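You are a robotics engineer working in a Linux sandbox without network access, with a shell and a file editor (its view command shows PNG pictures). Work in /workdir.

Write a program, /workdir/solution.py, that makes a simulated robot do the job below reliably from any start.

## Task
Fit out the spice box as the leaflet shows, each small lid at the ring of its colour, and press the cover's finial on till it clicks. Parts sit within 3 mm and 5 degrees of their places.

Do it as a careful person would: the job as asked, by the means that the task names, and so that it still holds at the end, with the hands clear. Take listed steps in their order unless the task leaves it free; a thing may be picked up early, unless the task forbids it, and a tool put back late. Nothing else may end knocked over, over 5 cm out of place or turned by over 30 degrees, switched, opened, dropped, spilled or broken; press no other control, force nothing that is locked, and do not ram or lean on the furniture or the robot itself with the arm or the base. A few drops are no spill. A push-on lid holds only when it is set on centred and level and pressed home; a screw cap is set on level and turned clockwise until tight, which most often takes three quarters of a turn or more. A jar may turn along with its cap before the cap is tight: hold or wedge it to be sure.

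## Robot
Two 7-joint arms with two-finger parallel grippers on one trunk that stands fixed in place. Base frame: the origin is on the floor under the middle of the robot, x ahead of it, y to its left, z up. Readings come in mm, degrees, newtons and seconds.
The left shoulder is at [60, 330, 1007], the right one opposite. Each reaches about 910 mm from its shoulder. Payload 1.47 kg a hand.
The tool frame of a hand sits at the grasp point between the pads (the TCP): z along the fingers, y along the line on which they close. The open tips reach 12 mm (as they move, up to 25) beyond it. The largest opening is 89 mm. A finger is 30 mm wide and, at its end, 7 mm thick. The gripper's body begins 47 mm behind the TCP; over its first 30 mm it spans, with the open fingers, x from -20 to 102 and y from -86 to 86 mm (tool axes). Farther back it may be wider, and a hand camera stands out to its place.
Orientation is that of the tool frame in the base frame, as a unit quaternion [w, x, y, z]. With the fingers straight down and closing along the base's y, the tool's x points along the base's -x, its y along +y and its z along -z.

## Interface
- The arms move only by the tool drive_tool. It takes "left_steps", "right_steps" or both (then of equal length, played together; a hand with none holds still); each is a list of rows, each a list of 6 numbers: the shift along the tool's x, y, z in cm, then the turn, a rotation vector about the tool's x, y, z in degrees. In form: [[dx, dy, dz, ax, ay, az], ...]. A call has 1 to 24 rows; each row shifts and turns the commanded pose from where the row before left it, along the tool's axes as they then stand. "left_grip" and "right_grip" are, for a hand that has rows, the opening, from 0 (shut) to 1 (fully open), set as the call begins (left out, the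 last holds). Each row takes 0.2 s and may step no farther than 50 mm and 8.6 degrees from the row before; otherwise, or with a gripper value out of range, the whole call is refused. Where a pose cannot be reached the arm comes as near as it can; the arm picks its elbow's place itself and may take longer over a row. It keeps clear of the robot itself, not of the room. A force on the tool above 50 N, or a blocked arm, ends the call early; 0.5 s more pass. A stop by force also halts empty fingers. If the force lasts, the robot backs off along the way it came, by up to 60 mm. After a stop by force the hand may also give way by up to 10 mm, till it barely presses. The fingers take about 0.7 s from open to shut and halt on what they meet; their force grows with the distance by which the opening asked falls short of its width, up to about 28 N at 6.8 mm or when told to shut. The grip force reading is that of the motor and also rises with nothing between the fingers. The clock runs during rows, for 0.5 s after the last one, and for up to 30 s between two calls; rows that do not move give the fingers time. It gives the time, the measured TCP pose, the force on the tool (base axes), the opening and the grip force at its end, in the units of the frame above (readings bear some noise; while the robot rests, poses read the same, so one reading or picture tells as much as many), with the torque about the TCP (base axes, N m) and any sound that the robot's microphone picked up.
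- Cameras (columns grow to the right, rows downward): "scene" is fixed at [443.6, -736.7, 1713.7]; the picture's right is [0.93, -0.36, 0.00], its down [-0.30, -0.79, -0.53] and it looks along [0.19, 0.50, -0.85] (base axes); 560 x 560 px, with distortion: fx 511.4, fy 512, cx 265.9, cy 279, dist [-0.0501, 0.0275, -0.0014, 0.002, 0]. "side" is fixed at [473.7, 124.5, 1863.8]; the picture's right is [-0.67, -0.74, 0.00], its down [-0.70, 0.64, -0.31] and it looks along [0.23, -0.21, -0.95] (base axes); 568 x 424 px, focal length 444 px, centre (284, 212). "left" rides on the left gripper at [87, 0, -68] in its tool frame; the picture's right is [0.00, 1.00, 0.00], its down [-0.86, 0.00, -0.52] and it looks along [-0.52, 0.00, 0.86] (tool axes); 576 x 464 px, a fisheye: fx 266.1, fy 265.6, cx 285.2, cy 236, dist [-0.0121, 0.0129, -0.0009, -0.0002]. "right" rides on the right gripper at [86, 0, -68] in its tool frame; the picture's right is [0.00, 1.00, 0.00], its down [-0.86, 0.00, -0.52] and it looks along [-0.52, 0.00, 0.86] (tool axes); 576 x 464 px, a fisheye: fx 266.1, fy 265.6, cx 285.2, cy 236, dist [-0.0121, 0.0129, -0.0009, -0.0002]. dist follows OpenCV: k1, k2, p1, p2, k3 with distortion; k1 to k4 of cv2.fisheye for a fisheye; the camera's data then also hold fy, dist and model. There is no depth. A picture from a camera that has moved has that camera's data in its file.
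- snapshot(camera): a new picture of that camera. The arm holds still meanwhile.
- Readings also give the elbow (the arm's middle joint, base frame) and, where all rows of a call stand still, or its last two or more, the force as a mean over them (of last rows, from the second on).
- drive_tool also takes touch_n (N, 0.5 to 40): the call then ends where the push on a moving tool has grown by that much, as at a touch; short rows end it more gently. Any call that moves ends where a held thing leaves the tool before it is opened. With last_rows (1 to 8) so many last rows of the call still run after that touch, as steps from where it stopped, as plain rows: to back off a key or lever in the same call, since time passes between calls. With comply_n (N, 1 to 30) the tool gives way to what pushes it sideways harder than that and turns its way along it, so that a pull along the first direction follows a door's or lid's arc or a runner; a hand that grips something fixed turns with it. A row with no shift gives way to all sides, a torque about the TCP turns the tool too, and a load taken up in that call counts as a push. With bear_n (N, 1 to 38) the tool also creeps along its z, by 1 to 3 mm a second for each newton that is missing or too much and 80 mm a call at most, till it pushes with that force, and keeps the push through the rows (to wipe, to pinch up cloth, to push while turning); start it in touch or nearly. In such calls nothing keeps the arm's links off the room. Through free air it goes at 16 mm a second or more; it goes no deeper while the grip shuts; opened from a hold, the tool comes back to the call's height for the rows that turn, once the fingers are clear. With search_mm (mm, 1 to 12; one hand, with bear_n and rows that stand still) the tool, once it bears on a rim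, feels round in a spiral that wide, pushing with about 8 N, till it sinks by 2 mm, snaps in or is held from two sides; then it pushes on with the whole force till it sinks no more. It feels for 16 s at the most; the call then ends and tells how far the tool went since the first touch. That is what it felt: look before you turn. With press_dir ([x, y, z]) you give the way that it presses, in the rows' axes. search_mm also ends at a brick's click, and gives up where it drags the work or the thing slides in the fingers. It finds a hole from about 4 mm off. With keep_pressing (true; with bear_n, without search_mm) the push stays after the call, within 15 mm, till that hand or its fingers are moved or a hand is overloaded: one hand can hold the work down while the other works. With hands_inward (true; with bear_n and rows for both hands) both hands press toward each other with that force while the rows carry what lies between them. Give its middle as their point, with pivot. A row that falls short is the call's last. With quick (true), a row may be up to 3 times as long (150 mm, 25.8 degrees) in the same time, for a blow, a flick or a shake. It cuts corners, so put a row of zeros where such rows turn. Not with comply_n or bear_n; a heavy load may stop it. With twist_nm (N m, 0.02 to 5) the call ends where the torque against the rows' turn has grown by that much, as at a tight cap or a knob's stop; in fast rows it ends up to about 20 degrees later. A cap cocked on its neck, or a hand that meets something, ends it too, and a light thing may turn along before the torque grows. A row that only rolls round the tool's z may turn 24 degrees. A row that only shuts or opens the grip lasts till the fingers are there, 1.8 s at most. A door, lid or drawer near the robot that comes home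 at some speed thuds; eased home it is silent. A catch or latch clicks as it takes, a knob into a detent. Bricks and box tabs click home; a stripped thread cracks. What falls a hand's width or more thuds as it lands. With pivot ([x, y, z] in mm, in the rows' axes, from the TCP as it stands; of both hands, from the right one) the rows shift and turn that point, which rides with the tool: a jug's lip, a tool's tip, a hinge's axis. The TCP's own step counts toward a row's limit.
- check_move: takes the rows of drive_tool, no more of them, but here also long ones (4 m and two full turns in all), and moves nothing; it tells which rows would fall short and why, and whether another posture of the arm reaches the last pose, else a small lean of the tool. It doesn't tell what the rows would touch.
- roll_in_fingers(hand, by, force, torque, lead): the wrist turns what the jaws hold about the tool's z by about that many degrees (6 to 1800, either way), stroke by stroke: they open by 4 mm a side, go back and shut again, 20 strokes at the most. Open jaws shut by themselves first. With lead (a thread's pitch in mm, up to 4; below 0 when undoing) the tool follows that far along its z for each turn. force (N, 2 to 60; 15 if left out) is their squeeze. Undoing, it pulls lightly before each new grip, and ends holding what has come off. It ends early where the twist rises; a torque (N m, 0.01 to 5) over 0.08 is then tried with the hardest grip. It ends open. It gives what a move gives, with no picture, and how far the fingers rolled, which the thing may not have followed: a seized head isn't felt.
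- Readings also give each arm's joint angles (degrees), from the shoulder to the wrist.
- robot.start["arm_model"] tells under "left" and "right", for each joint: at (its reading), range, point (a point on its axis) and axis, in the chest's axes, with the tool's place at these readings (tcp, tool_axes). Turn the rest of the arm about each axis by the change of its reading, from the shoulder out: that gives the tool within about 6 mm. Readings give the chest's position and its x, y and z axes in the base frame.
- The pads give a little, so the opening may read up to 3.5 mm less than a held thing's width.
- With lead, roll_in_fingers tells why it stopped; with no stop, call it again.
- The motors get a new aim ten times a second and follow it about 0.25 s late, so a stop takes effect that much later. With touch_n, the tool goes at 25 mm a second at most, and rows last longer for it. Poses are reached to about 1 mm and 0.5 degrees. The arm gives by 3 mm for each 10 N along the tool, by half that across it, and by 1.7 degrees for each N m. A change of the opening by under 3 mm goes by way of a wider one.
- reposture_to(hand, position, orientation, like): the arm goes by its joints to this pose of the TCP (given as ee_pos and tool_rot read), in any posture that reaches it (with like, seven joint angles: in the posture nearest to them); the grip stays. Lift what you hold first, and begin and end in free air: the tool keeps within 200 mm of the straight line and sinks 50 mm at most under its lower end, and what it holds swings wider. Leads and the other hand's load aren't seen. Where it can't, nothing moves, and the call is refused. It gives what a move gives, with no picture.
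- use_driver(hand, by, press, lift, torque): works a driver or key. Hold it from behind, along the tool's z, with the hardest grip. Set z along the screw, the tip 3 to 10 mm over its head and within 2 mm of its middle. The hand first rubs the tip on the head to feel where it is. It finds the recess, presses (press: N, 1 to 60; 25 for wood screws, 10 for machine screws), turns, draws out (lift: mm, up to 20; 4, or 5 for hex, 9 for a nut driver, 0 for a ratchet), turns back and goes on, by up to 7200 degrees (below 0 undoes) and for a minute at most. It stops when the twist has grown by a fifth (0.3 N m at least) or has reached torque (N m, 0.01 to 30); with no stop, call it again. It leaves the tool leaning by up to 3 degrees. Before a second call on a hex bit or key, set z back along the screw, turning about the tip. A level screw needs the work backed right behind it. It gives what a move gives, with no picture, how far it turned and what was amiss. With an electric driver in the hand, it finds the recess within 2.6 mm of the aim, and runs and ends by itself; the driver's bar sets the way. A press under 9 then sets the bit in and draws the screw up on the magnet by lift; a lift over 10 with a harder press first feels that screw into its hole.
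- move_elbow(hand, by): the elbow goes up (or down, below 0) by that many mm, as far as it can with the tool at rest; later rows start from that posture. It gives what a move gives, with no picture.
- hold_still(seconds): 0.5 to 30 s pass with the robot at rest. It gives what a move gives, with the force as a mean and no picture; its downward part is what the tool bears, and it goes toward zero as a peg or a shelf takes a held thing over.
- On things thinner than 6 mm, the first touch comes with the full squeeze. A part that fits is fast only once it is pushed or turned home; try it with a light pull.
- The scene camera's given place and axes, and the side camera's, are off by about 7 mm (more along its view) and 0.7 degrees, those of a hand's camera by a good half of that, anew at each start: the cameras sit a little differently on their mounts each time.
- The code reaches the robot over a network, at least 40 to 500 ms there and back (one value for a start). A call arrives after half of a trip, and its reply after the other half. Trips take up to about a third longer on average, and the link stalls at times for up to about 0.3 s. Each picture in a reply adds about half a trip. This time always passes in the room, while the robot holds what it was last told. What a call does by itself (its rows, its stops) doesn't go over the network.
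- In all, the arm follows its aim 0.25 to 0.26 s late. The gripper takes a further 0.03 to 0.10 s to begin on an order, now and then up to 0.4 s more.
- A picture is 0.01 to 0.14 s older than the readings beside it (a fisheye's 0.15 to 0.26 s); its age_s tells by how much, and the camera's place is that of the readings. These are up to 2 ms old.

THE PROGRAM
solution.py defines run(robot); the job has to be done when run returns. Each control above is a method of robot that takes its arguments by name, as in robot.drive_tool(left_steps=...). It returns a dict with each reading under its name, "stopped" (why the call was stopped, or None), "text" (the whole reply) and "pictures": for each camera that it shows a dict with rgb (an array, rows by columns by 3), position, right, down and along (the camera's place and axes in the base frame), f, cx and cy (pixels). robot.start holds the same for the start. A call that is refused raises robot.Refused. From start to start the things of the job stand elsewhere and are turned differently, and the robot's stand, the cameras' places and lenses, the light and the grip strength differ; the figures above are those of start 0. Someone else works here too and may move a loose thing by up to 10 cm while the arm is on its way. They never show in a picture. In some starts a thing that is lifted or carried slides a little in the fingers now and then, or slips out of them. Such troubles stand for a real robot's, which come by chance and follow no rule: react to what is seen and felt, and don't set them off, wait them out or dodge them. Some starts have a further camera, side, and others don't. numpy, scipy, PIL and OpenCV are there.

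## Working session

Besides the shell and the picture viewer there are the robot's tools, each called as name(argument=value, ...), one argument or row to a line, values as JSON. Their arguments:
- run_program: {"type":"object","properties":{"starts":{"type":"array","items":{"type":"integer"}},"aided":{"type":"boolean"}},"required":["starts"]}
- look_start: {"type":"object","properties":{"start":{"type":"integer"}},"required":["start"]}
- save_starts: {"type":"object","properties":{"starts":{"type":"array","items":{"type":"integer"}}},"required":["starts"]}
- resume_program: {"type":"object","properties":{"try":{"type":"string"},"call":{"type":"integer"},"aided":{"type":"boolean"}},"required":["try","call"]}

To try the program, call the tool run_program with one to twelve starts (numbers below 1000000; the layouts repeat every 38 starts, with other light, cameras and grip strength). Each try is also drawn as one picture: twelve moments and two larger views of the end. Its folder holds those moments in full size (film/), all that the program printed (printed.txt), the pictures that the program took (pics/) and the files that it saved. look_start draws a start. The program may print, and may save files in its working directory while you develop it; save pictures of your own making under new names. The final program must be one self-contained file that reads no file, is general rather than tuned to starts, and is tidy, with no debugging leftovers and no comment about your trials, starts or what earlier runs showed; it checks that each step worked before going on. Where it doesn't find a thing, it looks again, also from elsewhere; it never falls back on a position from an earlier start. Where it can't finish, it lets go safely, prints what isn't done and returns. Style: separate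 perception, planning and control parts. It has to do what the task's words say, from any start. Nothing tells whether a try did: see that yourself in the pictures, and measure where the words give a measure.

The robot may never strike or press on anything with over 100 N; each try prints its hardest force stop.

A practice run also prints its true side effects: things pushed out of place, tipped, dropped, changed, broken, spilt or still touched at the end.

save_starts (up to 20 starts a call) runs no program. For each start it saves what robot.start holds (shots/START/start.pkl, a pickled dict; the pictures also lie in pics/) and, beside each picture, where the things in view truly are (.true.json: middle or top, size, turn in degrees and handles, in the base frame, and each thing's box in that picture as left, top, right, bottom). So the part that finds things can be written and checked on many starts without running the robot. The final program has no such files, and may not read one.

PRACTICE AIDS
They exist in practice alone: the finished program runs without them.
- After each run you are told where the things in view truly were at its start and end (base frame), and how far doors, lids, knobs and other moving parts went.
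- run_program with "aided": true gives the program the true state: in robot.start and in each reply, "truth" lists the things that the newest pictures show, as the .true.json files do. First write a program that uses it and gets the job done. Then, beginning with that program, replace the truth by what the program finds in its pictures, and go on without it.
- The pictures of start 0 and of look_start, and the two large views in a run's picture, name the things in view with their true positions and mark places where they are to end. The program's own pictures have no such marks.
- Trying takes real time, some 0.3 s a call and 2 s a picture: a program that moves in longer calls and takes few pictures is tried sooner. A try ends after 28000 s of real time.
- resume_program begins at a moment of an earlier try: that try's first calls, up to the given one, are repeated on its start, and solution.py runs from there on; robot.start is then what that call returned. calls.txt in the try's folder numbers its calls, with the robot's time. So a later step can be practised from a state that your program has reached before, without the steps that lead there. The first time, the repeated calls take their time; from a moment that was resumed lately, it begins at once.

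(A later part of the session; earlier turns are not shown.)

```bash
cd /workdir && ls && wc -l src/*.py && cat src/a_head.py && cat build.py && cat dev/wrap.py
```

```text
build.py
cal0.py
cal1.py
crop.py
dev
ed.py
kin.py
lg.sh
m1.py
m2.py
m3.py
m4.py
m5.py
m6.py
mont.py
off.py
pics
runs
shots
solution.py
src
src_v1
src_v2
start0
stray.py
t1.py
t10.py
t11.py
t12.py
t13.py
t2.py
t3.py
t4.py
t5.py
t6.py
t7.py
t8.py
t9.py
tr.sh
v
vis0.py
  170 src/a_head.py
  401 src/b_perception.py
  201 src/b_strays.py
  263 src/c_planning.py
  143 src/d_control.py
  566 src/e_job.py
 1744 total
"""Fit out the spice box: liner, eight cups, eight lids, cover, finial.

The box stands near the end of the arms' reach, so the hands lean outward and pinch with the
lower corner of their fingers. The hand's camera is then on top and looks down on what it holds.

Lengths are in mm, angles in degrees, forces in newtons; places are in the base frame.
"""
import contextlib
import copy
import functools
import itertools
from collections import namedtuple
from dataclasses import dataclass

import cv2
import numpy as np
from scipy.ndimage import gaussian_filter, gaussian_filter1d, maximum_filter
from scipy.optimize import least_squares, linear_sum_assignment
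from scipy.spatial.transform import Rotation

# ======================================================================================
# The parts and the robot
# ======================================================================================

BENCH_HEIGHT = 740.0                                  # first guess; measured on the liner
BENCH_EDGE = 535.0                                    # its front edge's x
LINER_PLACES = [(820, 130), (700, 250), (720, 0), (760, -150)]    # where the liner is looked for
WORK_AREA = ((480.0, 1020.0), (-780.0, 480.0))        # x and y range that is searched

# Heights count from the underside of each part.
BOX_RADIUS, BOX_RIM, BOX_HEIGHT, BOX_FLOOR = 104.5, (98.3, 100.3), 30.0, 4.0
KEY_BASE, KEY_APEX, KEY_WIDTH, KEY_HEIGHT = 98.3, 91.0, 15.0, 20.0
LINER_RADIUS, LINER_HEIGHT, HOLE_PITCH, RING = 97.0, 16.0, 68.2, (25.0, 28.5)
SPAN, SPAN_DEPTH, SPAN_OPENING = 60.0, 12.0, 84.0      # the pinch in two holes with one between
COVER_STEPS = ((105.0, 40.0), (75.0, 50.0), (15.0, 70.0))    # radii and heights of cylinders that hold it
LINER_TOP = BOX_FLOOR + LINER_HEIGHT

# A round part: the circles that it is known by and their height; how high, how wide and from
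# what opening it is pinched; the height of its underside once it is seated, and how far above
# that it begins to engage.
Kind = namedtuple("Kind", "name radius height mark mark_height pinch width opening seat lead")
CUP = Kind("cup", 23.0, 36.0, (21.0, 23.0), 36.0, 25.0, 46.0, 66.0, 4.0, 16.0)
LID = Kind("lid", 23.7, 26.0, (18.9, 23.7), 8.0, 13.0, 14.0, 40.0, 34.0, 6.0)
COVER = Kind("cover", 105.0, 70.0, (12.0,), 62.5, 52.5, 24.0, 50.0, 22.0, 8.0)
FINIAL = Kind("finial", 12.3, 28.0, (12.3,), 22.0, 9.0, 26.0, 50.0, 84.5, 8.0)
BOSS = Kind("boss", 15.0, 20.0, (12.0,), 12.5, 2.5, 24.0, 50.0, 72.0, 0.0)    # the brass top of the cover
CONTENTS = (None, CUP, LID)                           # what a hole shows as it is filled

# The parts' sections as radius and height, from the underside round to the top.
PROFILES = {CUP: ((0, 0), (23, 0), (23, 36), (21, 36), (21, 2), (0, 2)),
            LID: ((0, 0), (20, 0), (20, 6), (23.7, 6.5), (23.7, 8), (4, 8.5), (4, 14), (7.3, 14), (7.3, 25), (0, 25)),
            FINIAL: ((0, 0), (10.5, 0), (10.5, 3.5), (8, 7), (12, 13), (13, 19), (11, 23), (6, 26.5), (0, 28)),
            BOSS: ((0, 0), (15, 0), (12, 3), (12, 12.5), (3.5, 12.5), (3.5, 20), (0, 20)),
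            COVER: ((0, 0), (105, 0), (105, 25), (60, 44), (15, 50), (12, 50), (12, 62.5), (0, 70))}
# Where a fallen part may be pinched: how far along its axis from its middle, and how wide it is there.
WAISTS = {CUP: ((0, 46.0), (9, 46.0), (-9, 46.0)), LID: ((6.5, 14.0), (-6, 47.0)),
          FINIAL: ((3, 26.0),), COVER: ((24, 24.0),)}

# The rings, anticlockwise from the liner's notch as on the leaflet; the middle one is last.
COLOURS = ("red", "orange", "yellow", "green", "blue", "purple", "black", "white")
PAINT = {"red": (195, 45, 40), "orange": (235, 115, 35), "yellow": (240, 200, 45),
         "green": (55, 140, 65), "blue": (50, 85, 170), "purple": (130, 60, 155),
         "black": (45, 43, 42), "white": (230, 225, 212)}

LID_PAINT = (9.0, 16.5)                               # the radii between which a lid is painted

FULL_OPENING, FINGER_HALF_WIDTH = 89.0, 15.0
SHOULDERS = {"left": (60.0, 330.0, 0.0), "right": (60.0, -330.0, 0.0)}    # from the chest
ARM_LENGTH, WRIST_OFFSET, HAND_LENGTH = 649.0, 76.0, 247.0
UP = np.array([0.0, 0.0, 1.0])

Pose = namedtuple("Pose", "place axes")
Obstacle = namedtuple("Obstacle", "top radius")        # an upright cylinder; top is its top's middle


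def heading(azimuth):
    """The level unit vector(s) at this angle from the base's x."""
    angle = np.radians(azimuth)
    return np.stack([np.cos(angle), np.sin(angle), np.zeros_like(angle)], -1)


def azimuth_of(vector):
    return float(np.degrees(np.arctan2(vector[1], vector[0])))


def wrapped(angle):
    return (angle + 180.0) % 360.0 - 180.0


def turned(rotation_vector):
    return Rotation.from_rotvec(rotation_vector, degrees=True).as_matrix()


def turn_between(first, second):
    """The rotation vector, in the first axes, that brings them onto the second."""
    return Rotation.from_matrix(first.T @ second).as_rotvec(degrees=True)


def at_height(place, height):
    return np.array([place[0], place[1], height], float)


def raised(pose, height):
    return Pose(pose.place + height * UP, pose.axes)


def backed(pose, way):
    """A hand's pose drawn back level, against the lean of its fingers."""
    return Pose(pose.place - way * heading(azimuth_of(pose.axes[:, 2])), pose.axes)


def composed(frame, pose):
    """A pose that is given in a frame, in the base frame."""
    return Pose(frame.place + frame.axes @ pose.place, frame.axes @ pose.axes)


def seen_from(frame, pose):
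    """A pose in the base frame, in the given frame."""
    return Pose(frame.axes.T @ (pose.place - frame.place), frame.axes.T @ pose.axes)


def lean_of(pose):
    """The angle between a pose's z and the vertical."""
    return float(np.degrees(np.arccos(np.clip(pose.axes[2, 2], -1.0, 1.0))))


def apart(first, second):
    """The level distance between two places."""
    return float(np.hypot(first[0] - second[0], first[1] - second[1]))


def unit(vectors):
    return vectors / (np.linalg.norm(vectors, axis=-1, keepdims=True) + 1e-9)


def gaps(points, obstacles):
    """How far each point is outside the nearest of the obstacles."""
    gap = np.full(len(points), np.inf)
    for top, radius in obstacles:
        gap = np.minimum(gap, np.maximum(np.hypot(*(points[:, :2] - top[:2]).T) - radius, points[:, 2] - top[2]))
    return gap


def depth_below(kind, ups):
    """How far below its middle a part's lowest point is, for each direction of its axis."""
    slant = np.hypot(ups[..., 0], ups[..., 1])
    return np.max([radius * slant - (height - kind.height / 2) * ups[..., 2] for radius, height in PROFILES[kind]], axis=0)


def hole_offsets(notch):
    """The holes' middles from the liner's middle, in the order of COLOURS."""
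    return np.vstack([HOLE_PITCH * heading(notch + (np.arange(7) + 0.5) * 360 / 7), np.zeros(3)])


def tip_reach(opening):
    """How far the finger tips stand beyond the TCP; the linkage swings them out as it shuts."""
    return float(np.interp(opening, (0, 22, 49, 70, 89), (24.3, 25.3, 22.8, 18.5, 12.3)))


def hand_blocks(opening):
    """Fingers, knuckles, links and body as (x, y, z) ranges in the tool frame."""
    tip, gap, half = tip_reach(opening), opening / 2, FINGER_HALF_WIDTH
    side = (((-half, half), (gap, gap + 7), (tip - 15, tip)),
            ((-half, half), (gap, gap + 11.5), (tip - 48, tip - 15)),
            ((-half, half), (gap + 2, gap + 25), (tip - 66, tip - 42)),
            ((-half, half), (gap, min(gap + 62, 86)), (-60, tip - 58)))
    mirrored = tuple((x, (-y[1], -y[0]), z) for x, y, z in side)
    return side + mirrored + (((-20, 20), (-86, 86), (-77, -47)),)


import sys,glob
s=''.join(open(f).read() for f in sorted(glob.glob('/workdir/src/*.py')))
if 'final' in sys.argv:
    s=''.join(l for l in s.splitlines(True) if not l.rstrip().endswith('#dbg'))
else:
    for f in sys.argv[1:]:
        if f.isdigit() or f[0].isdigit():
            import off,pickle,numpy as np
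            st,pics,_=pickle.load(open(off.rundir(int(f) if f.isdigit() else f)+'/shots.pkl','rb'))
            M={h:off.Mount(pics[h],off.Pose(np.array(st[h+'_ee_pos']),off.q2R(st[h+'_tool_rot']))) for h in('left','right')}
            import re
            log=open(off.rundir(int(f) if f.isdigit() else f)+'/log.txt').read()
            m=re.findall(r'calibrated right .*?array\(\[(.*?)\]\), notch=np.float64\((.*?)\)',log)[-1]
            s+='\nCORR='+repr({h:c.tolist() for h,c in off.corrections(f).items()})+'\nLINER0=([%s],%s)'%m
            s+='\nMOUNTS='+repr({h:(m.place.tolist(),m.axes.tolist()) for h,m in M.items()})+'\n'
        else: s+=open(f).read()
    s+=open('/workdir/dev/wrap.py').read()
compile(s,'solution.py','exec')
open('/workdir/solution.py','w').write(s); print(len(s.splitlines()),'lines')


# ---- development wrapper ----
import pickle as _pickle, traceback as _tb, time as _time
np.set_printoptions(suppress=True, precision=2, linewidth=220)
_LOG = None
def trace(*a):
    print("   #", *[round(x, 2) if isinstance(x, float) else x for x in a], file=_LOG, flush=True)
class _Spy:
    def __init__(s, robot):
        s._r = robot; s.start = robot.start; s.Refused = robot.Refused; s.n = 0; s.shots = []; s.last = robot.start; s.cmd = {}
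    def __getattr__(s, name):
        f = getattr(s._r, name)
        def call(**kw):
            s.n += 1
            r = f(**kw)
            if name == "snapshot":
                c = kw["camera"]
                s.shots.append((s.n, c, {k: v for k, v in r["pictures"][c].items() if k != "rgb"}, s.last[c + "_ee_pos"], s.last[c + "_opening"], (r.get("truth"), s.last[c + "_tool_rot"], s.last[c + "_joint angles"])))
                print(s.n, "snap", c, file=_LOG, flush=True)
            elif name == "check_move":
                print(s.n, "check", r, file=_LOG, flush=True)
            else:
                s.prev = s.last; s.last = r
                h = kw.get("hand") or ("left" if "left_steps" in kw else "right")
                o = {k: (round(v, 2) if isinstance(v, float) else v) for k, v in kw.items() if "steps" not in k and k not in ("hand", "position", "orientation", "like", "press_dir")}
                if name == "reposture_to": s.cmd[h] = Pose(np.array(kw["position"]), Rotation.from_quat(np.roll(kw["orientation"], -1)).as_matrix())
                now = Pose(np.array(r[h + "_ee_pos"]), Rotation.from_quat(np.roll(r[h + "_tool_rot"], -1)).as_matrix())
                if h not in s.cmd or r["stopped"] or "bear_n" in kw or np.linalg.norm(s.cmd[h].place - np.array(s.prev.get(h + "_ee_pos"))) > 6: s.cmd[h] = now
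                else:
                    for row in kw.get(h + "_steps", ()): p, A = s.cmd[h]; s.cmd[h] = Pose(p + A @ row[:3] * 10, A @ turned(row[3:]))
                o = {k.split("_")[-1] if "grip" in k else k: v for k, v in o.items()}
                err = "n" + str((now.place - s.cmd[h].place).round(1)) + str((s.cmd[h].axes @ turn_between(s.cmd[h].axes, now.axes)).round(1))
                extra = {k[:22]: str(v)[:60] for k, v in r.items() if k not in _KNOWN and "allow" not in k and not k.startswith("stopped")}
                print(s.n, r["clock"], h[0], len(kw.get(h + "_steps", ())), o or "", r[h + "_ee_pos"], err, "F", r[h + "_force"], "o", r[h + "_opening"], r[h + "_grip_force"],
                      np.array(r[h + "_joint angles"]).round().astype(int), (r["stopped"] or "").replace("stopped in ", "")[:75], extra or "", file=_LOG, flush=True)
                if "search_mm" in kw or "bear_n" in kw: print("      ", [l for l in r["text"].split("\n") if l.split(":")[0] not in _KNOWN and "allow" not in l], file=_LOG, flush=True)
            return r
        return call
_KNOWN = {"stopped", "text", "clock", "chest position", "chest axes", "truth", "pictures"} | {h + "_" + k for h in ("left", "right") for k in ("ee_pos", "tool_rot", "force", "mean force", "moment", "opening", "grip_force", "joint angles", "elbow")}
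_run = run
def run(robot):
    global _LOG
    _LOG = open("log.txt", "w"); spy = _Spy(robot); t = _time.time()
    try:
        _run(spy)
    except Exception:
        _tb.print_exc(); _tb.print_exc(file=_LOG)
    print("real", round(_time.time() - t), "cpu", round(_time.process_time()), "clock", spy.last["clock"], "calls", spy.n)
    _LOG.close()
    _pickle.dump(({k: v for k, v in spy.start.items() if k != "pictures"}, {c: {k: v for k, v in p.items() if k != "rgb"} for c, p in spy.start["pictures"].items()}, spy.shots), open("shots.pkl", "wb"))

def resumed(robot, fitted=None, covered=False):
    robot.start = dict(robot.start)
    robot.start["pictures"] = {c: robot.snapshot(camera=c)["pictures"][c] for c in ("left", "right")}
    job = Job(robot); sc = job.scene
    for a in (job.left, job.right): a.mount.place, a.mount.axes = map(np.array, MOUNTS[a.side]); a.mount.correction = np.array(CORR[a.side])
    sc.liner = Liner(np.array(LINER0[0]), LINER0[1], 1.0); sc.bench = sc.liner.middle[2] - LINER_TOP; sc.box = sc.level(sc.liner.middle, 30)
    if fitted: sc.fitted = [{"-": None, "c": CUP, "l": LID}[c] for c in fitted]
    sc.covered = covered
    print("   # calibrated left", job.left.mount.correction, file=_LOG); print("   # calibrated right", job.right.mount.correction, sc.liner, file=_LOG)
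    _pickle.dump(MOUNTS, open("mounts.pkl", "wb"))
    return job
```

```bash
cd /workdir && cat src/e_job.py | head -520
```

```text
# ======================================================================================
# The job
# ======================================================================================

PARKING = {"left": Pose(np.array([430.0, 520.0, 1020.0]), hand_axes(20, 35)),
           "right": Pose(np.array([470.0, -480.0, 1020.0]), hand_axes(-15, 35))}
# Height, way back, way aside, swing and tilt of the views that a camera is calibrated by.
CALIBRATION_VIEWS = ((200, 30, 0, 0, 30), (200, 50, -70, 40, 35), (200, 70, 70, 15, 48),
                     (260, 110, 0, 0, 42), (200, 70, -70, -15, 48), (200, 50, 70, -40, 35))
# Way back, way aside, swing and tilt of the views from round a place.
ROUND_VIEWS = ((10, 0, 0, 35), (50, -95, 0, 38), (50, 95, 0, 38), (125, 0, 0, 44))
SURVEY_STOPS = (250, 100, -50, -200, -380, -560)
SEARCH_HALF = 120.0                                    # half the width of a block that is searched for fallen parts
SEARCH_PLACES = [np.array([x, y, 0.0]) for x in (640, 850) for y in (-580, -370, -160, 50, 260)]
NUDGES = ((0, 0), (0, 0), (1.2, 0), (-1.2, 0), (0, 1.2), (0, -1.2))
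TRIES = 6

# A part in the fingers, its underside's middle in the tool frame, and the hand's lean.
Hold = namedtuple("Hold", "part offset tilt")


class Job:
    def __init__(self, robot):
        readings = dict(robot.start)
        self.left, self.right = (Arm(robot, side, readings) for side in ("left", "right"))
        self.scene = Scene()
        self.level = self.scene.level
        self.hold = None
        self.put_back = None                           # puts down what the fingers hold
        self.stocked = None                            # the kind of part whose places are up to date
        self.lost = None                               # where a part last got out of hand
        self.failed = []                               # the pinches that missed a fallen part

    # ---- getting about and looking

    def make_room(self, arm):
        other = self.left if arm is self.right else self.right
        if apart(other.pose.place, PARKING[other.side].place) > 30:
            self.park(other)

    def travel(self, arm, goal, opening=None, height=112.0):
        self.make_room(arm)
        arm.travel(goal, self.scene.bench + height + COVER.seat * self.scene.covered, opening)

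    def park(self, arm):
        arm.travel(PARKING[arm.side], self.scene.bench + 180, FULL_OPENING)

    def look_from(self, arm, eye, swing=0.0, tilt=35.0):
        self.travel(arm, viewing_pose(arm.shoulder, arm.mount.place, eye, swing, tilt), FULL_OPENING)
        return arm.look()

    def look_at(self, arm, place, height=200.0, back=40.0, aside=0.0, swing=0.0, tilt=35.0):
        ahead = azimuth_of(place - arm.shoulder) + swing
        eye = self.level(place, height) - back * heading(ahead) + aside * heading(ahead + 90)
        return self.look_from(arm, eye, swing, tilt)

    def look_round(self, place, height):
        """Views of a place from several sides, with the fingers above that height."""
        arm = self.left if place[1] > 60 else self.right
        return [self.look_at(arm, place, height + 135, *stance) for stance in ROUND_VIEWS]

    def get_ready(self):
        for arm in (self.left, self.right):
            arm.reaches(Pose(PARKING[arm.side].place, arm.pose.axes))
            arm.turn_over(PARKING[arm.side])

    def calibrate(self, arm, liner):
        """Corrects the arm's camera by views of the liner; returns where that truly is."""
        views = [self.look_at(arm, liner.middle, *stance) for stance in CALIBRATION_VIEWS]
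        correction, liner, miss = calibrate(views, [find_liner(view, liner.middle, 130) for view in views])
        trace("calibrated", arm.side, correction, liner, miss)  #dbg
        if miss > 1.2:
            raise Trouble("the views of the liner don't agree")
        arm.mount.correction = correction
        return liner

    def search_liner(self, arm, places):
        for place in places:
            view = self.look_at(arm, self.level(place, 0), 260, 50)
            liner = find_liner(view, self.level(place, LINER_HEIGHT + 8), 170)
            trace("liner", liner)  #dbg
            if liner.score > 0.55:
                return liner, view
        raise Trouble("the liner is not to be seen")

    def search_box(self):
        """The box's rim and the direction of its key."""
        arm = self.left
        for place in ((780, -150), (720, -270), (720, -20)):
            view = self.look_at(arm, self.level(place, 0), 260, 40)
            box = find_circle(view, self.level(place, BOX_HEIGHT), BOX_RIM, 160)
            trace("box", box)  #dbg
            for back, swing in ((45, -15), (15, 0), (60, 15)) if box.score > 0.3 else ():
                view = self.look_at(arm, box.middle, 200, back, 0, swing, 36)
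                box = find_circle(view, box.middle, BOX_RIM, 15)
                key = find_key(view, box.middle)
                trace("box", box, key)  #dbg
                if box.score > 0.4 and key is not None:
                    return box.middle, key
        raise Trouble("the box or its key is not to be seen")

    def follow_box(self, view, reaches=(8, 130)):
        """Brings the place of the box with the liner in it up to date."""
        scene = self.scene
        for reach in reaches:
            liner = follow_liner(view, scene.liner, scene.fitted, reach)
            if liner:
                scene.liner, scene.box = liner, self.level(liner.middle, BOX_HEIGHT)
                return
        raise Trouble("the box is not where it was")

    def inspect(self):
        """Brings what the holes hold up to date; returns the holes that can't be made out."""
        scene, unclear = self.scene, []
        self.follow_box(self.look_at(self.right, scene.box, 240, 20))
        views = self.look_round(scene.box, 95)
        for hole in range(8):
            content, merit, lead = hole_content(views, scene.liner, hole)
            if merit > 0.6 and lead > 0.05:
                scene.fitted[hole] = content
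            else:
                unclear.append(hole)
            scene.plain[hole] = merit > 0.7 and hole not in unclear
        return unclear

    def survey(self, rows=(560,)):
        """Finds the parts that stand on the bench; returns those that stand where none did before."""
        scene, before = self.scene, self.scene.parts
        views = [self.look_from(self.right, self.level((x, y), 265)) for x in rows for y in SURVEY_STOPS]
        scene.parts = find_parts(views, scene.bench, scene.box)
        return [part for part in scene.parts if all(apart(part.place, old.place) > 8 for old in before)]

    # ---- finding parts that have fallen, and standing them up

    def strays_in(self, kind, low, high, height):
        """The likeliest poses of a fallen part with its middle in a block; a cover is known by its boss."""
        scene = self.scene
        missed = [Obstacle(self.level(place, 200), 15.0) for place, _ in self.failed
                  if sum(apart(place, other) < 10 for other, _ in self.failed) > 2]
        views = self.look_round((low + high) / 2, height)
        return find_strays(views, BOSS if kind is COVER else kind, scene.missing_colours(), low, high, scene.taken() + missed)

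    def examine(self, kind, middle):
        """The pose of a part that seems to have its middle at this place, from close by; or None."""
        height = max(self.scene.top_near(middle), middle[2] - self.scene.bench + 30, 65)
        strays = self.strays_in(kind, self.level(middle - 15, 0), middle + 15, height)
        if not strays or strays[0].merit < 0.5:
            return None
        stray = strays[0]
        return stray._replace(kind=kind, middle=stray.middle - (kind.height - stray.kind.height) / 2 * stray.up)

    def search_stray(self, kind, places):
        for place in places:
            height = self.scene.top_near(place) + (75 if kind is COVER else 45)
            strays = self.strays_in(kind, self.level(place - SEARCH_HALF, 0), self.level(place + SEARCH_HALF, height - 15), height)
            for rough in strays[:3]:
                stray = self.examine(kind, rough.middle) if rough.merit > 0.35 else None
                if stray:
                    return stray
        return None

    def next_stray(self, kind):
        """Surveys the bench; returns a part of this kind that has to be stood up, if there is one."""
        scene = self.scene
        new = [part for part in self.survey() if part.kind is kind]
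        for part in new if self.lost is not None else ():
            scene.parts.remove(part)
            stray = self.examine(kind, part.place + (kind.height - 10 if kind is COVER else kind.height / 2) * UP)
            if stray and lean_of(stray.pose) > 20:
                return stray
            scene.parts.append(part)
        if not scene.is_short_of(kind):
            return None
        stray = self.search_stray(kind, [place for place in (self.lost, scene.box) if place is not None])
        if stray is None:
            self.survey((560, 720))
        return stray or self.search_stray(kind, SEARCH_PLACES if scene.is_short_of(kind) else ())

    def stand_up(self, stray):
        """Pinches a fallen part across its axis, turns it as near upright as the hand can and sets it on the bench."""
        scene, kind = self.scene, stray.kind
        obstacles = scene.obstacles() + [Obstacle(self.level(stray.middle, 0), np.inf)]
        failed = [pose for _, pose in self.failed]
        arm, pinch = min(((arm, stray_pinch(arm.shoulder, stray, obstacles, failed)) for arm in (self.right, self.left)),
                         key=lambda choice: choice[1].cost)
        if pinch.pose is None:
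            raise Trouble(f"the fallen {kind.name} is out of reach")
        spot = self.spot_for(kind, (630, stray.middle[1]), (arm,), room=15,
                             suits=lambda spot: setting_pose(arm.shoulder, stray, pinch, spot, obstacles[:-1]))
        setting, opening = setting_pose(arm.shoulder, stray, pinch, spot, obstacles[:-1]), pinch.width + 16
        trace("stand up", kind.name, stray.middle, lean_of(stray.pose), azimuth_of(stray.up), stray.merit, arm.side, "cost", pinch.cost, "w", pinch.width, "z", pinch.pose.axes[:, 2], "x", pinch.pose.axes[:, 0], "spot", spot, "z", setting.axes[:, 2], "x", setting.axes[:, 0], "left", lean_of(composed(setting, seen_from(pinch.pose, stray.pose))))  #dbg
        self.lost, self.put_back = stray.middle, None
        self.failed.append((stray.middle, pinch.pose))
        self.make_room(arm)
        arm.swing_to(withdrawn(pinch.pose, 50), max(stray.middle[2], scene.bench + scene.top_near(stray.middle)) + 70, opening)
        arm.lower(pinch.pose, 4)
        if not arm.pinch(pinch.width):
            arm.release(opening)
            arm.reaches(withdrawn(arm.pose, 40), pace=10)
            raise Trouble(f"the fingers missed the fallen {kind.name}")
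        self.failed.pop()
        top = max(height_over(stray.middle, spot, 100 + kind.radius, obstacles), stray.middle[2] - depth_below(kind, stray.up))
        arm.move(raised(arm.pose, 25), pace=8)
        arm.travel(raised(setting, 25), top + 15 + max(hang(arm.pose, setting), 35 + kind.height))
        arm.lower(raised(setting, -15), 3)
        arm.release(opening + 4)
        arm.move(withdrawn(arm.pose, 40), pace=15)
        self.lost = spot
        arm.swing_to(viewing_pose(arm.shoulder, arm.mount.place, self.level(spot, 265)), scene.bench + 150)

    def take_stock(self, kind):
        """Brings the places of the parts up to date, and stands up those of a kind that have fallen."""
        if self.stocked is kind:
            return
        for _ in range(TRIES):
            if kind in CONTENTS:
                self.inspect()
            stray = self.next_stray(kind)
            if stray is None:
                break
            self.stand_up(stray)
        self.stocked, self.lost = kind, None

    def find(self, kind):
        """The loose part of a kind that is nearest to the box."""
        self.take_stock(kind)
        if not self.scene.loose(kind):
            raise Trouble(f"no loose {kind.name} is to be seen")
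        return min(self.scene.loose(kind), key=lambda part: apart(part.place, self.scene.box))

    # ---- handling a round part

    def pick(self, arm, part, goal):
        """Looks at the part from close by and pinches it so that the hand also reaches the goal with it."""
        kind, scene = part.kind, self.scene
        tilt = best_tilt(arm.shoulder, kind, [place + kind.pinch * UP for place in (part.place, goal)])
        if tilt is None:
            raise Trouble(f"the {kind.name} or its place is out of reach")
        pose = best_pinch(arm.shoulder, part.place + kind.pinch * UP, tilt, kind.width, kind.opening, scene.obstacles(part))
        over = max(kind.height + 25, 53) - kind.pinch
        self.travel(arm, backed(raised(pose, over), 40), kind.opening)
        found = find_circle(arm.look(), part.place + kind.mark_height * UP, kind.mark, 15)
        trace("pick", kind.name, found, found.middle - part.place, tilt, azimuth_of(pose.axes[:, 2]))  #dbg
        scene.parts.remove(part)
        self.lost = part.place
        if found.score < 0.55:
            raise Trouble(f"the {kind.name} is not where it was")
        place = at_height(found.middle, part.place[2])
        pose = Pose(pose.place + place - part.place, pose.axes)
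        arm.move(raised(pose, kind.height - kind.pinch + 8))
        if arm.lower(pose, 4) > 3.5 or not arm.pinch(kind.width):
            arm.release(kind.opening)
            raise Trouble(f"the fingers missed the {kind.name}")
        self.hold = Hold(part, seen_from(arm.pose, Pose(place, np.eye(3))).place * (1, 0, 1), tilt)
        self.put_back = lambda: self.set_down(arm, self.spot_for(kind, place, (arm,)))

    def pose_for(self, arm, seat, obstacles):
        """The tool's pose with the underside of the held part at the seat."""
        kind, offset, tilt = self.hold.part.kind, self.hold.offset, self.hold.tilt
        axes = best_pinch(arm.shoulder, seat + kind.pinch * UP, tilt, kind.width, kind.width + 6, obstacles).axes
        return Pose(seat - axes @ offset, axes)

    def carry(self, arm, goal):
        """Goes to the pose, with the held part a little above all that is in its way."""
        kind, offset = self.hold.part.kind, self.hold.offset
        ends = [pose.place + pose.axes @ offset for pose in (arm.pose, goal)]
        top = max(height_over(*ends, kind.radius + 25, self.scene.obstacles()), self.scene.bench) + 12
        arm.travel(goal, top - (goal.axes @ offset)[2])

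    def set_down(self, arm, spot):
        part = self.hold.part
        pose = self.pose_for(arm, spot, self.scene.obstacles())
        self.carry(arm, raised(pose, 14))
        arm.lower(raised(pose, -4), 3)
        part.place = self.level(arm.pose.place + arm.pose.axes @ self.hold.offset, 0)
        arm.release(part.kind.opening)
        self.scene.parts.append(part)

    def spot_for(self, kind, near, arms, without=None, room=0, suits=lambda spot: True):
        """A free place on the bench that these arms reach with ease."""
        def usable(spot):
            tilts = (best_tilt(arm.shoulder, kind, [spot + kind.pinch * UP]) for arm in arms)
            return spot[0] > BENCH_EDGE + 25 + kind.radius + room and all(tilt in (38, 42) for tilt in tilts) and suits(spot)

        spot = free_spot(self.level(near, 0), kind.radius + room, self.scene.obstacles(without), usable)
        if spot is None:
            raise Trouble(f"there is no room to put the {kind.name} down")
        return spot

    def bring_near(self, part):
        """The left arm sets a part that only it reaches where the right arm reaches it too."""
        if not best_tilt(self.right.shoulder, part.kind, [part.place + part.kind.pinch * UP]):
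            spot = self.spot_for(part.kind, part.place, (self.left, self.right), part)
            self.pick(self.left, part, spot)
            self.set_down(self.left, spot)

    def insert(self, pose, lead, beyond, slack):
        """Lowers the held part into its seat; where it lands on an edge, tries a little aside."""
        arm = self.right
        arm.move(Pose(at_height(pose.place, arm.pose.place[2]), pose.axes), raised(pose, lead + 4), pace=CARRYING)
        for nudge in NUDGES:
            goal = Pose(pose.place + at_height(nudge, 0), pose.axes)
            arm.steady(raised(goal, lead + 4))
            gap = arm.lower(raised(goal, -beyond), 5) - beyond
            trace("gap", gap, arm.pose.place - pose.place)  #dbg
            if gap < slack:
                return gap
        raise Trouble(f"the {self.hold.part.kind.name} does not go home")

    def fit_at_hole(self, part, hole):
        arm, scene, kind = self.right, self.scene, part.kind
        drop = 4.0 if kind is CUP else 0.0              # the fingers stop short of the cups around
        self.bring_near(part)
        self.pick(arm, part, self.level(scene.liner.hole(hole), kind.seat + drop))
        pose = self.pose_for(arm, self.level(scene.liner.hole(hole), kind.seat + drop), scene.obstacles(hole)[:-1])
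        over = kind.height + 12 - drop
        self.carry(arm, backed(raised(pose, over), 55))
        view, before = arm.look(), scene.liner
        self.follow_box(view)
        if apart(scene.liner.hole(hole), before.hole(hole)) > 8:
            raise Trouble("the box has been moved")
        target = circle_at_hole(view, scene.liner, hole, scene.fitted[hole], 2.0)
        trace("fit", kind.name, hole, azimuth_of(pose.axes[:, 2]), scene.liner, "target", target.score, target.middle - scene.liner.hole(hole))  #dbg
        pose = Pose(self.level(target.middle, kind.seat + drop) - pose.axes @ self.hold.offset, pose.axes)
        if kind is CUP:
            self.insert(pose, kind.lead - drop, 0.0, 6.0)
        else:
            self.insert(pose, kind.lead, 4.0, 2.5)
        arm.release(kind.width + 7)
        self.lost = scene.liner.hole(hole)
        arm.move(raised(arm.pose, over + 20), backed(raised(pose, over + 20), 45), rest=2, opening=kind.width + 7)
        content, merit, lead = hole_content([arm.look()], scene.liner, hole)
        if content is kind and merit > 0.65 and lead > 0.1:
            scene.fitted[hole] = kind
        else:
            self.inspect()
        if scene.fitted[hole] is not kind:
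            raise Trouble(f"the {kind.name} at the {COLOURS[hole]} ring is not seated")
        self.lost = None

    # ---- trying again

    def make_safe(self, trouble):
        """Puts down what a hand still holds and lifts the hands clear."""
        self.stocked = None
        if isinstance(trouble, Slipped):
            self.lost = trouble.place
        for arm in (self.left, self.right):
            try:
                if arm.load:
                    put_back, self.put_back = self.put_back, None
                    (put_back or (lambda: arm.let_go(self.scene.bench)))()
            except Trouble as more:
                self.make_safe(more)
            arm.reaches(Pose(at_height(arm.pose.place, max(arm.pose.place[2], self.scene.bench + 160)), arm.pose.axes))

    def persist(self, step, *arguments):
        for tries_left in reversed(range(TRIES)):
            try:
                return step(*arguments)
            except Trouble as trouble:
                trace("TROUBLE", step.__name__, trouble, getattr(trouble, "place", ""), self.left.readings["clock"])  #dbg
                self.make_safe(trouble)
                if not tries_left:
                    raise

    # ---- the steps of the leaflet

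    def fit_liner(self):
        self.persist(self.get_ready)
        home = self.persist(self.measure_bench)
        self.persist(self.seat_liner, home)
        self.persist(self.measure_box)

    def measure_bench(self):
        liner, _ = self.search_liner(self.left, LINER_PLACES)
        liner = self.calibrate(self.left, liner)
        self.scene.bench = liner.middle[2] - LINER_HEIGHT
        return liner.pose

    def measure_box(self):
        scene = self.scene
        liner, _ = self.search_liner(self.right, [scene.box] + LINER_PLACES[::-1])
        scene.liner = self.calibrate(self.right, liner)
        scene.bench = scene.liner.middle[2] - LINER_TOP
        scene.box = self.level(scene.liner.middle, BOX_HEIGHT)

    def locate_liner(self, near):
        """The liner's full pose, wherever it lies."""
        liner, view = self.search_liner(self.left, [near] + LINER_PLACES)
        rough = liner_pose(view, liner.pose) or liner.pose
        for back, aside in ((50, 0), (30, 50), (30, -50)):
            pose = liner_pose(self.look_at(self.left, rough.place, rough.place[2] - self.scene.bench + 180, back, aside), rough)
            if pose and lean_of(pose) < 2.5 and pose.place[2] < self.scene.bench + LINER_HEIGHT + 2.5:
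                return Pose(self.level(pose.place, LINER_HEIGHT), turned(azimuth_of(pose.axes[:, 0]) * UP))
            if pose:
                return pose
        raise Trouble("the liner is not where it was")

    def liner_is_seated(self, lying):
        box = find_circle(self.left.look(), self.level(lying.place, BOX_HEIGHT), BOX_RIM, 3)
        trace("liner seated?", box.score, box.middle - lying.place, lying.place[2] - self.scene.bench, lean_of(lying))  #dbg
        return box.score > 0.4 and lying.place[2] < self.scene.bench + LINER_TOP + 3.5 and lean_of(lying) < 2.5

    def seat_liner(self, home):
        arm, scene = self.left, self.scene
        if scene.box is not None:
            lying = self.locate_liner(arm.pose.place)
            if apart(lying.place, scene.box) < 15 and self.liner_is_seated(lying):
                return
            if lying.place[2] > scene.bench + LINER_HEIGHT or apart(lying.place, scene.box) < BOX_RADIUS + LINER_RADIUS:
                self.put_liner_down(self.lift_liner(lying, home, home), home)
        scene.box, key = self.search_box()
        seat = Pose(self.level(scene.box, LINER_TOP), turned(key * UP))
        lying = self.locate_liner(home.place)
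        pinch = self.lift_liner(lying, seat, lying)
        arm.travel(raised(composed(seat, pinch), 46), arm.pose.place[2] - 2)
        held = liner_pose(arm.look(), raised(seat, 46))
        pinch = seen_from(held, arm.pose) if held else pinch
        if not held or not self.insert_liner(seat, pinch):
            raise Trouble("the liner does not go into the box")
        arm.release(SPAN_OPENING)
        if not self.liner_is_seated(self.locate_liner(scene.box)):
            raise Trouble("the liner is not seated")

    def lift_liner(self, lying, goal, refuge):
        """Lifts the liner by a pinch that reaches the goal; in case of trouble it is put down at the refuge."""
        arm = self.left
        pinch = liner_pinch(arm.shoulder, lying, goal)
        if pinch is None:
            raise Trouble("the liner or the box is out of reach")
        pose = composed(lying, pinch)
        self.travel(arm, composed(lying, raised(pinch, 22)), SPAN_OPENING, 90)
        if arm.lower(pose, 4) > 3.5 or not arm.pinch(SPAN):
            arm.release(SPAN_OPENING)
            raise Trouble("the fingers missed the liner")
        self.put_back = lambda: self.put_liner_down(pinch, refuge)
        arm.move(raised(arm.pose, 50), pace=10)
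        return pinch

    def insert_liner(self, seat, pinch):
        arm = self.left
        for (x, y), turn in zip(NUDGES, (0, 0, 1.2, -1.2, -1.2, 1.2)):
            pose = composed(Pose(seat.place + (x, y, 0), turned(turn * UP) @ seat.axes), pinch)
            arm.move(raised(pose, 32), pace=10)
            arm.steady(raised(pose, 32))
            gap = arm.lower(raised(pose, -2), 4, 3) - 2
            held = liner_pose(arm.look(), raised(seat, gap))
            trace("liner gap", gap, held and (held.place - seat.place, turn_between(seat.axes, held.axes)))  #dbg
            if gap < 8:
                return True
            pinch = seen_from(held, arm.pose) if held else pinch
            arm.move(raised(arm.pose, 32 - gap), pace=10)
        return False

    def put_liner_down(self, pinch, place):
        arm = self.left
        pose = composed(place, pinch)
        arm.travel(raised(pose, 20), pose.place[2] + 50)
        arm.lower(raised(pose, -3), 4)
        arm.release(SPAN_OPENING)

    def fill_holes(self, kind):
        for _ in range(2 * len(COLOURS)):
            if not self.scene.lacking(kind):
                return
            self.persist(self.fit_next)
        raise Trouble(f"the {kind.name}s don't stay in their places")

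    def fit_next(self):
        """Fits a cup, or once all cups are in, a lid; the far holes come first."""
        scene = self.scene
        self.take_stock(CUP if scene.lacking(CUP) else LID)
        if scene.lacking(CUP):
            parts = dict.fromkeys(scene.lacking(CUP), self.find(CUP))
        else:
            parts = scene.lids_at_hand()
        if parts:
            hole = max(parts, key=lambda hole: apart(scene.liner.hole(hole), self.right.shoulder))
            self.fit_at_hole(parts[hole], hole)
        elif scene.lacking(LID) and self.stocked is LID:
            raise Trouble(f"the {COLOURS[scene.lacking(LID)[0]]} lid is not to be seen")

    def seat_cover(self):
        arm, scene = self.right, self.scene
        self.take_stock(COVER)
        for hole in self.inspect():
            scene.fitted[hole] = CUP
        if scene.lacking(LID):
            self.fill_holes(LID)
            raise Trouble("a lid was out of its place")
        view = self.look_at(arm, scene.box, 230, 10)
        self.follow_box(view)
        rim = find_circle(view, scene.box, BOX_RIM, 3)
        trace("rim", rim, scene.liner)  #dbg
        seat = self.level((rim.middle + scene.box) / 2, COVER.seat)
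        self.pick(arm, self.find(COVER), seat)
        pose = self.pose_for(arm, seat, [])
        self.carry(arm, raised(pose, LID.seat + LID.height + 12 - COVER.seat))
        self.insert(pose, COVER.lead + 4, 4.0, 2.5)
        arm.release(COVER.opening)
        arm.move(raised(arm.pose, 50))
        self.lost = seat
        if apart(self.locate_boss(), seat) > 4:
            raise Trouble("the cover is not seated")
        scene.covered, self.lost = True, None

    def locate_boss(self):
        """The middle of the boss's top, from two views that agree only if the cover is right down on the box."""
        arm, scene = self.right, self.scene
        view, height = self.look_at(arm, scene.box, 250, 10), COVER.seat + COVER.mark_height
        boss = find_circle(view, self.level(scene.box, height), COVER.mark, 10)
        if boss.score < 0.55:
            rim = find_circle(view, self.level(scene.box, COVER.seat + 10), (BOX_RADIUS,), 130)
            boss = find_circle(self.look_at(arm, rim.middle, 250, 10), self.level(rim.middle, height), COVER.mark, 15)
        again = find_circle(self.look_at(arm, boss.middle, 240, 100, 0, 0, 42), boss.middle, COVER.mark, 5)
        trace("boss", boss, again.score, again.middle - boss.middle, boss.middle - scene.box)  #dbg
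        if min(boss.score, again.score) < 0.5 or apart(boss.middle, again.middle) > 1.8:
```

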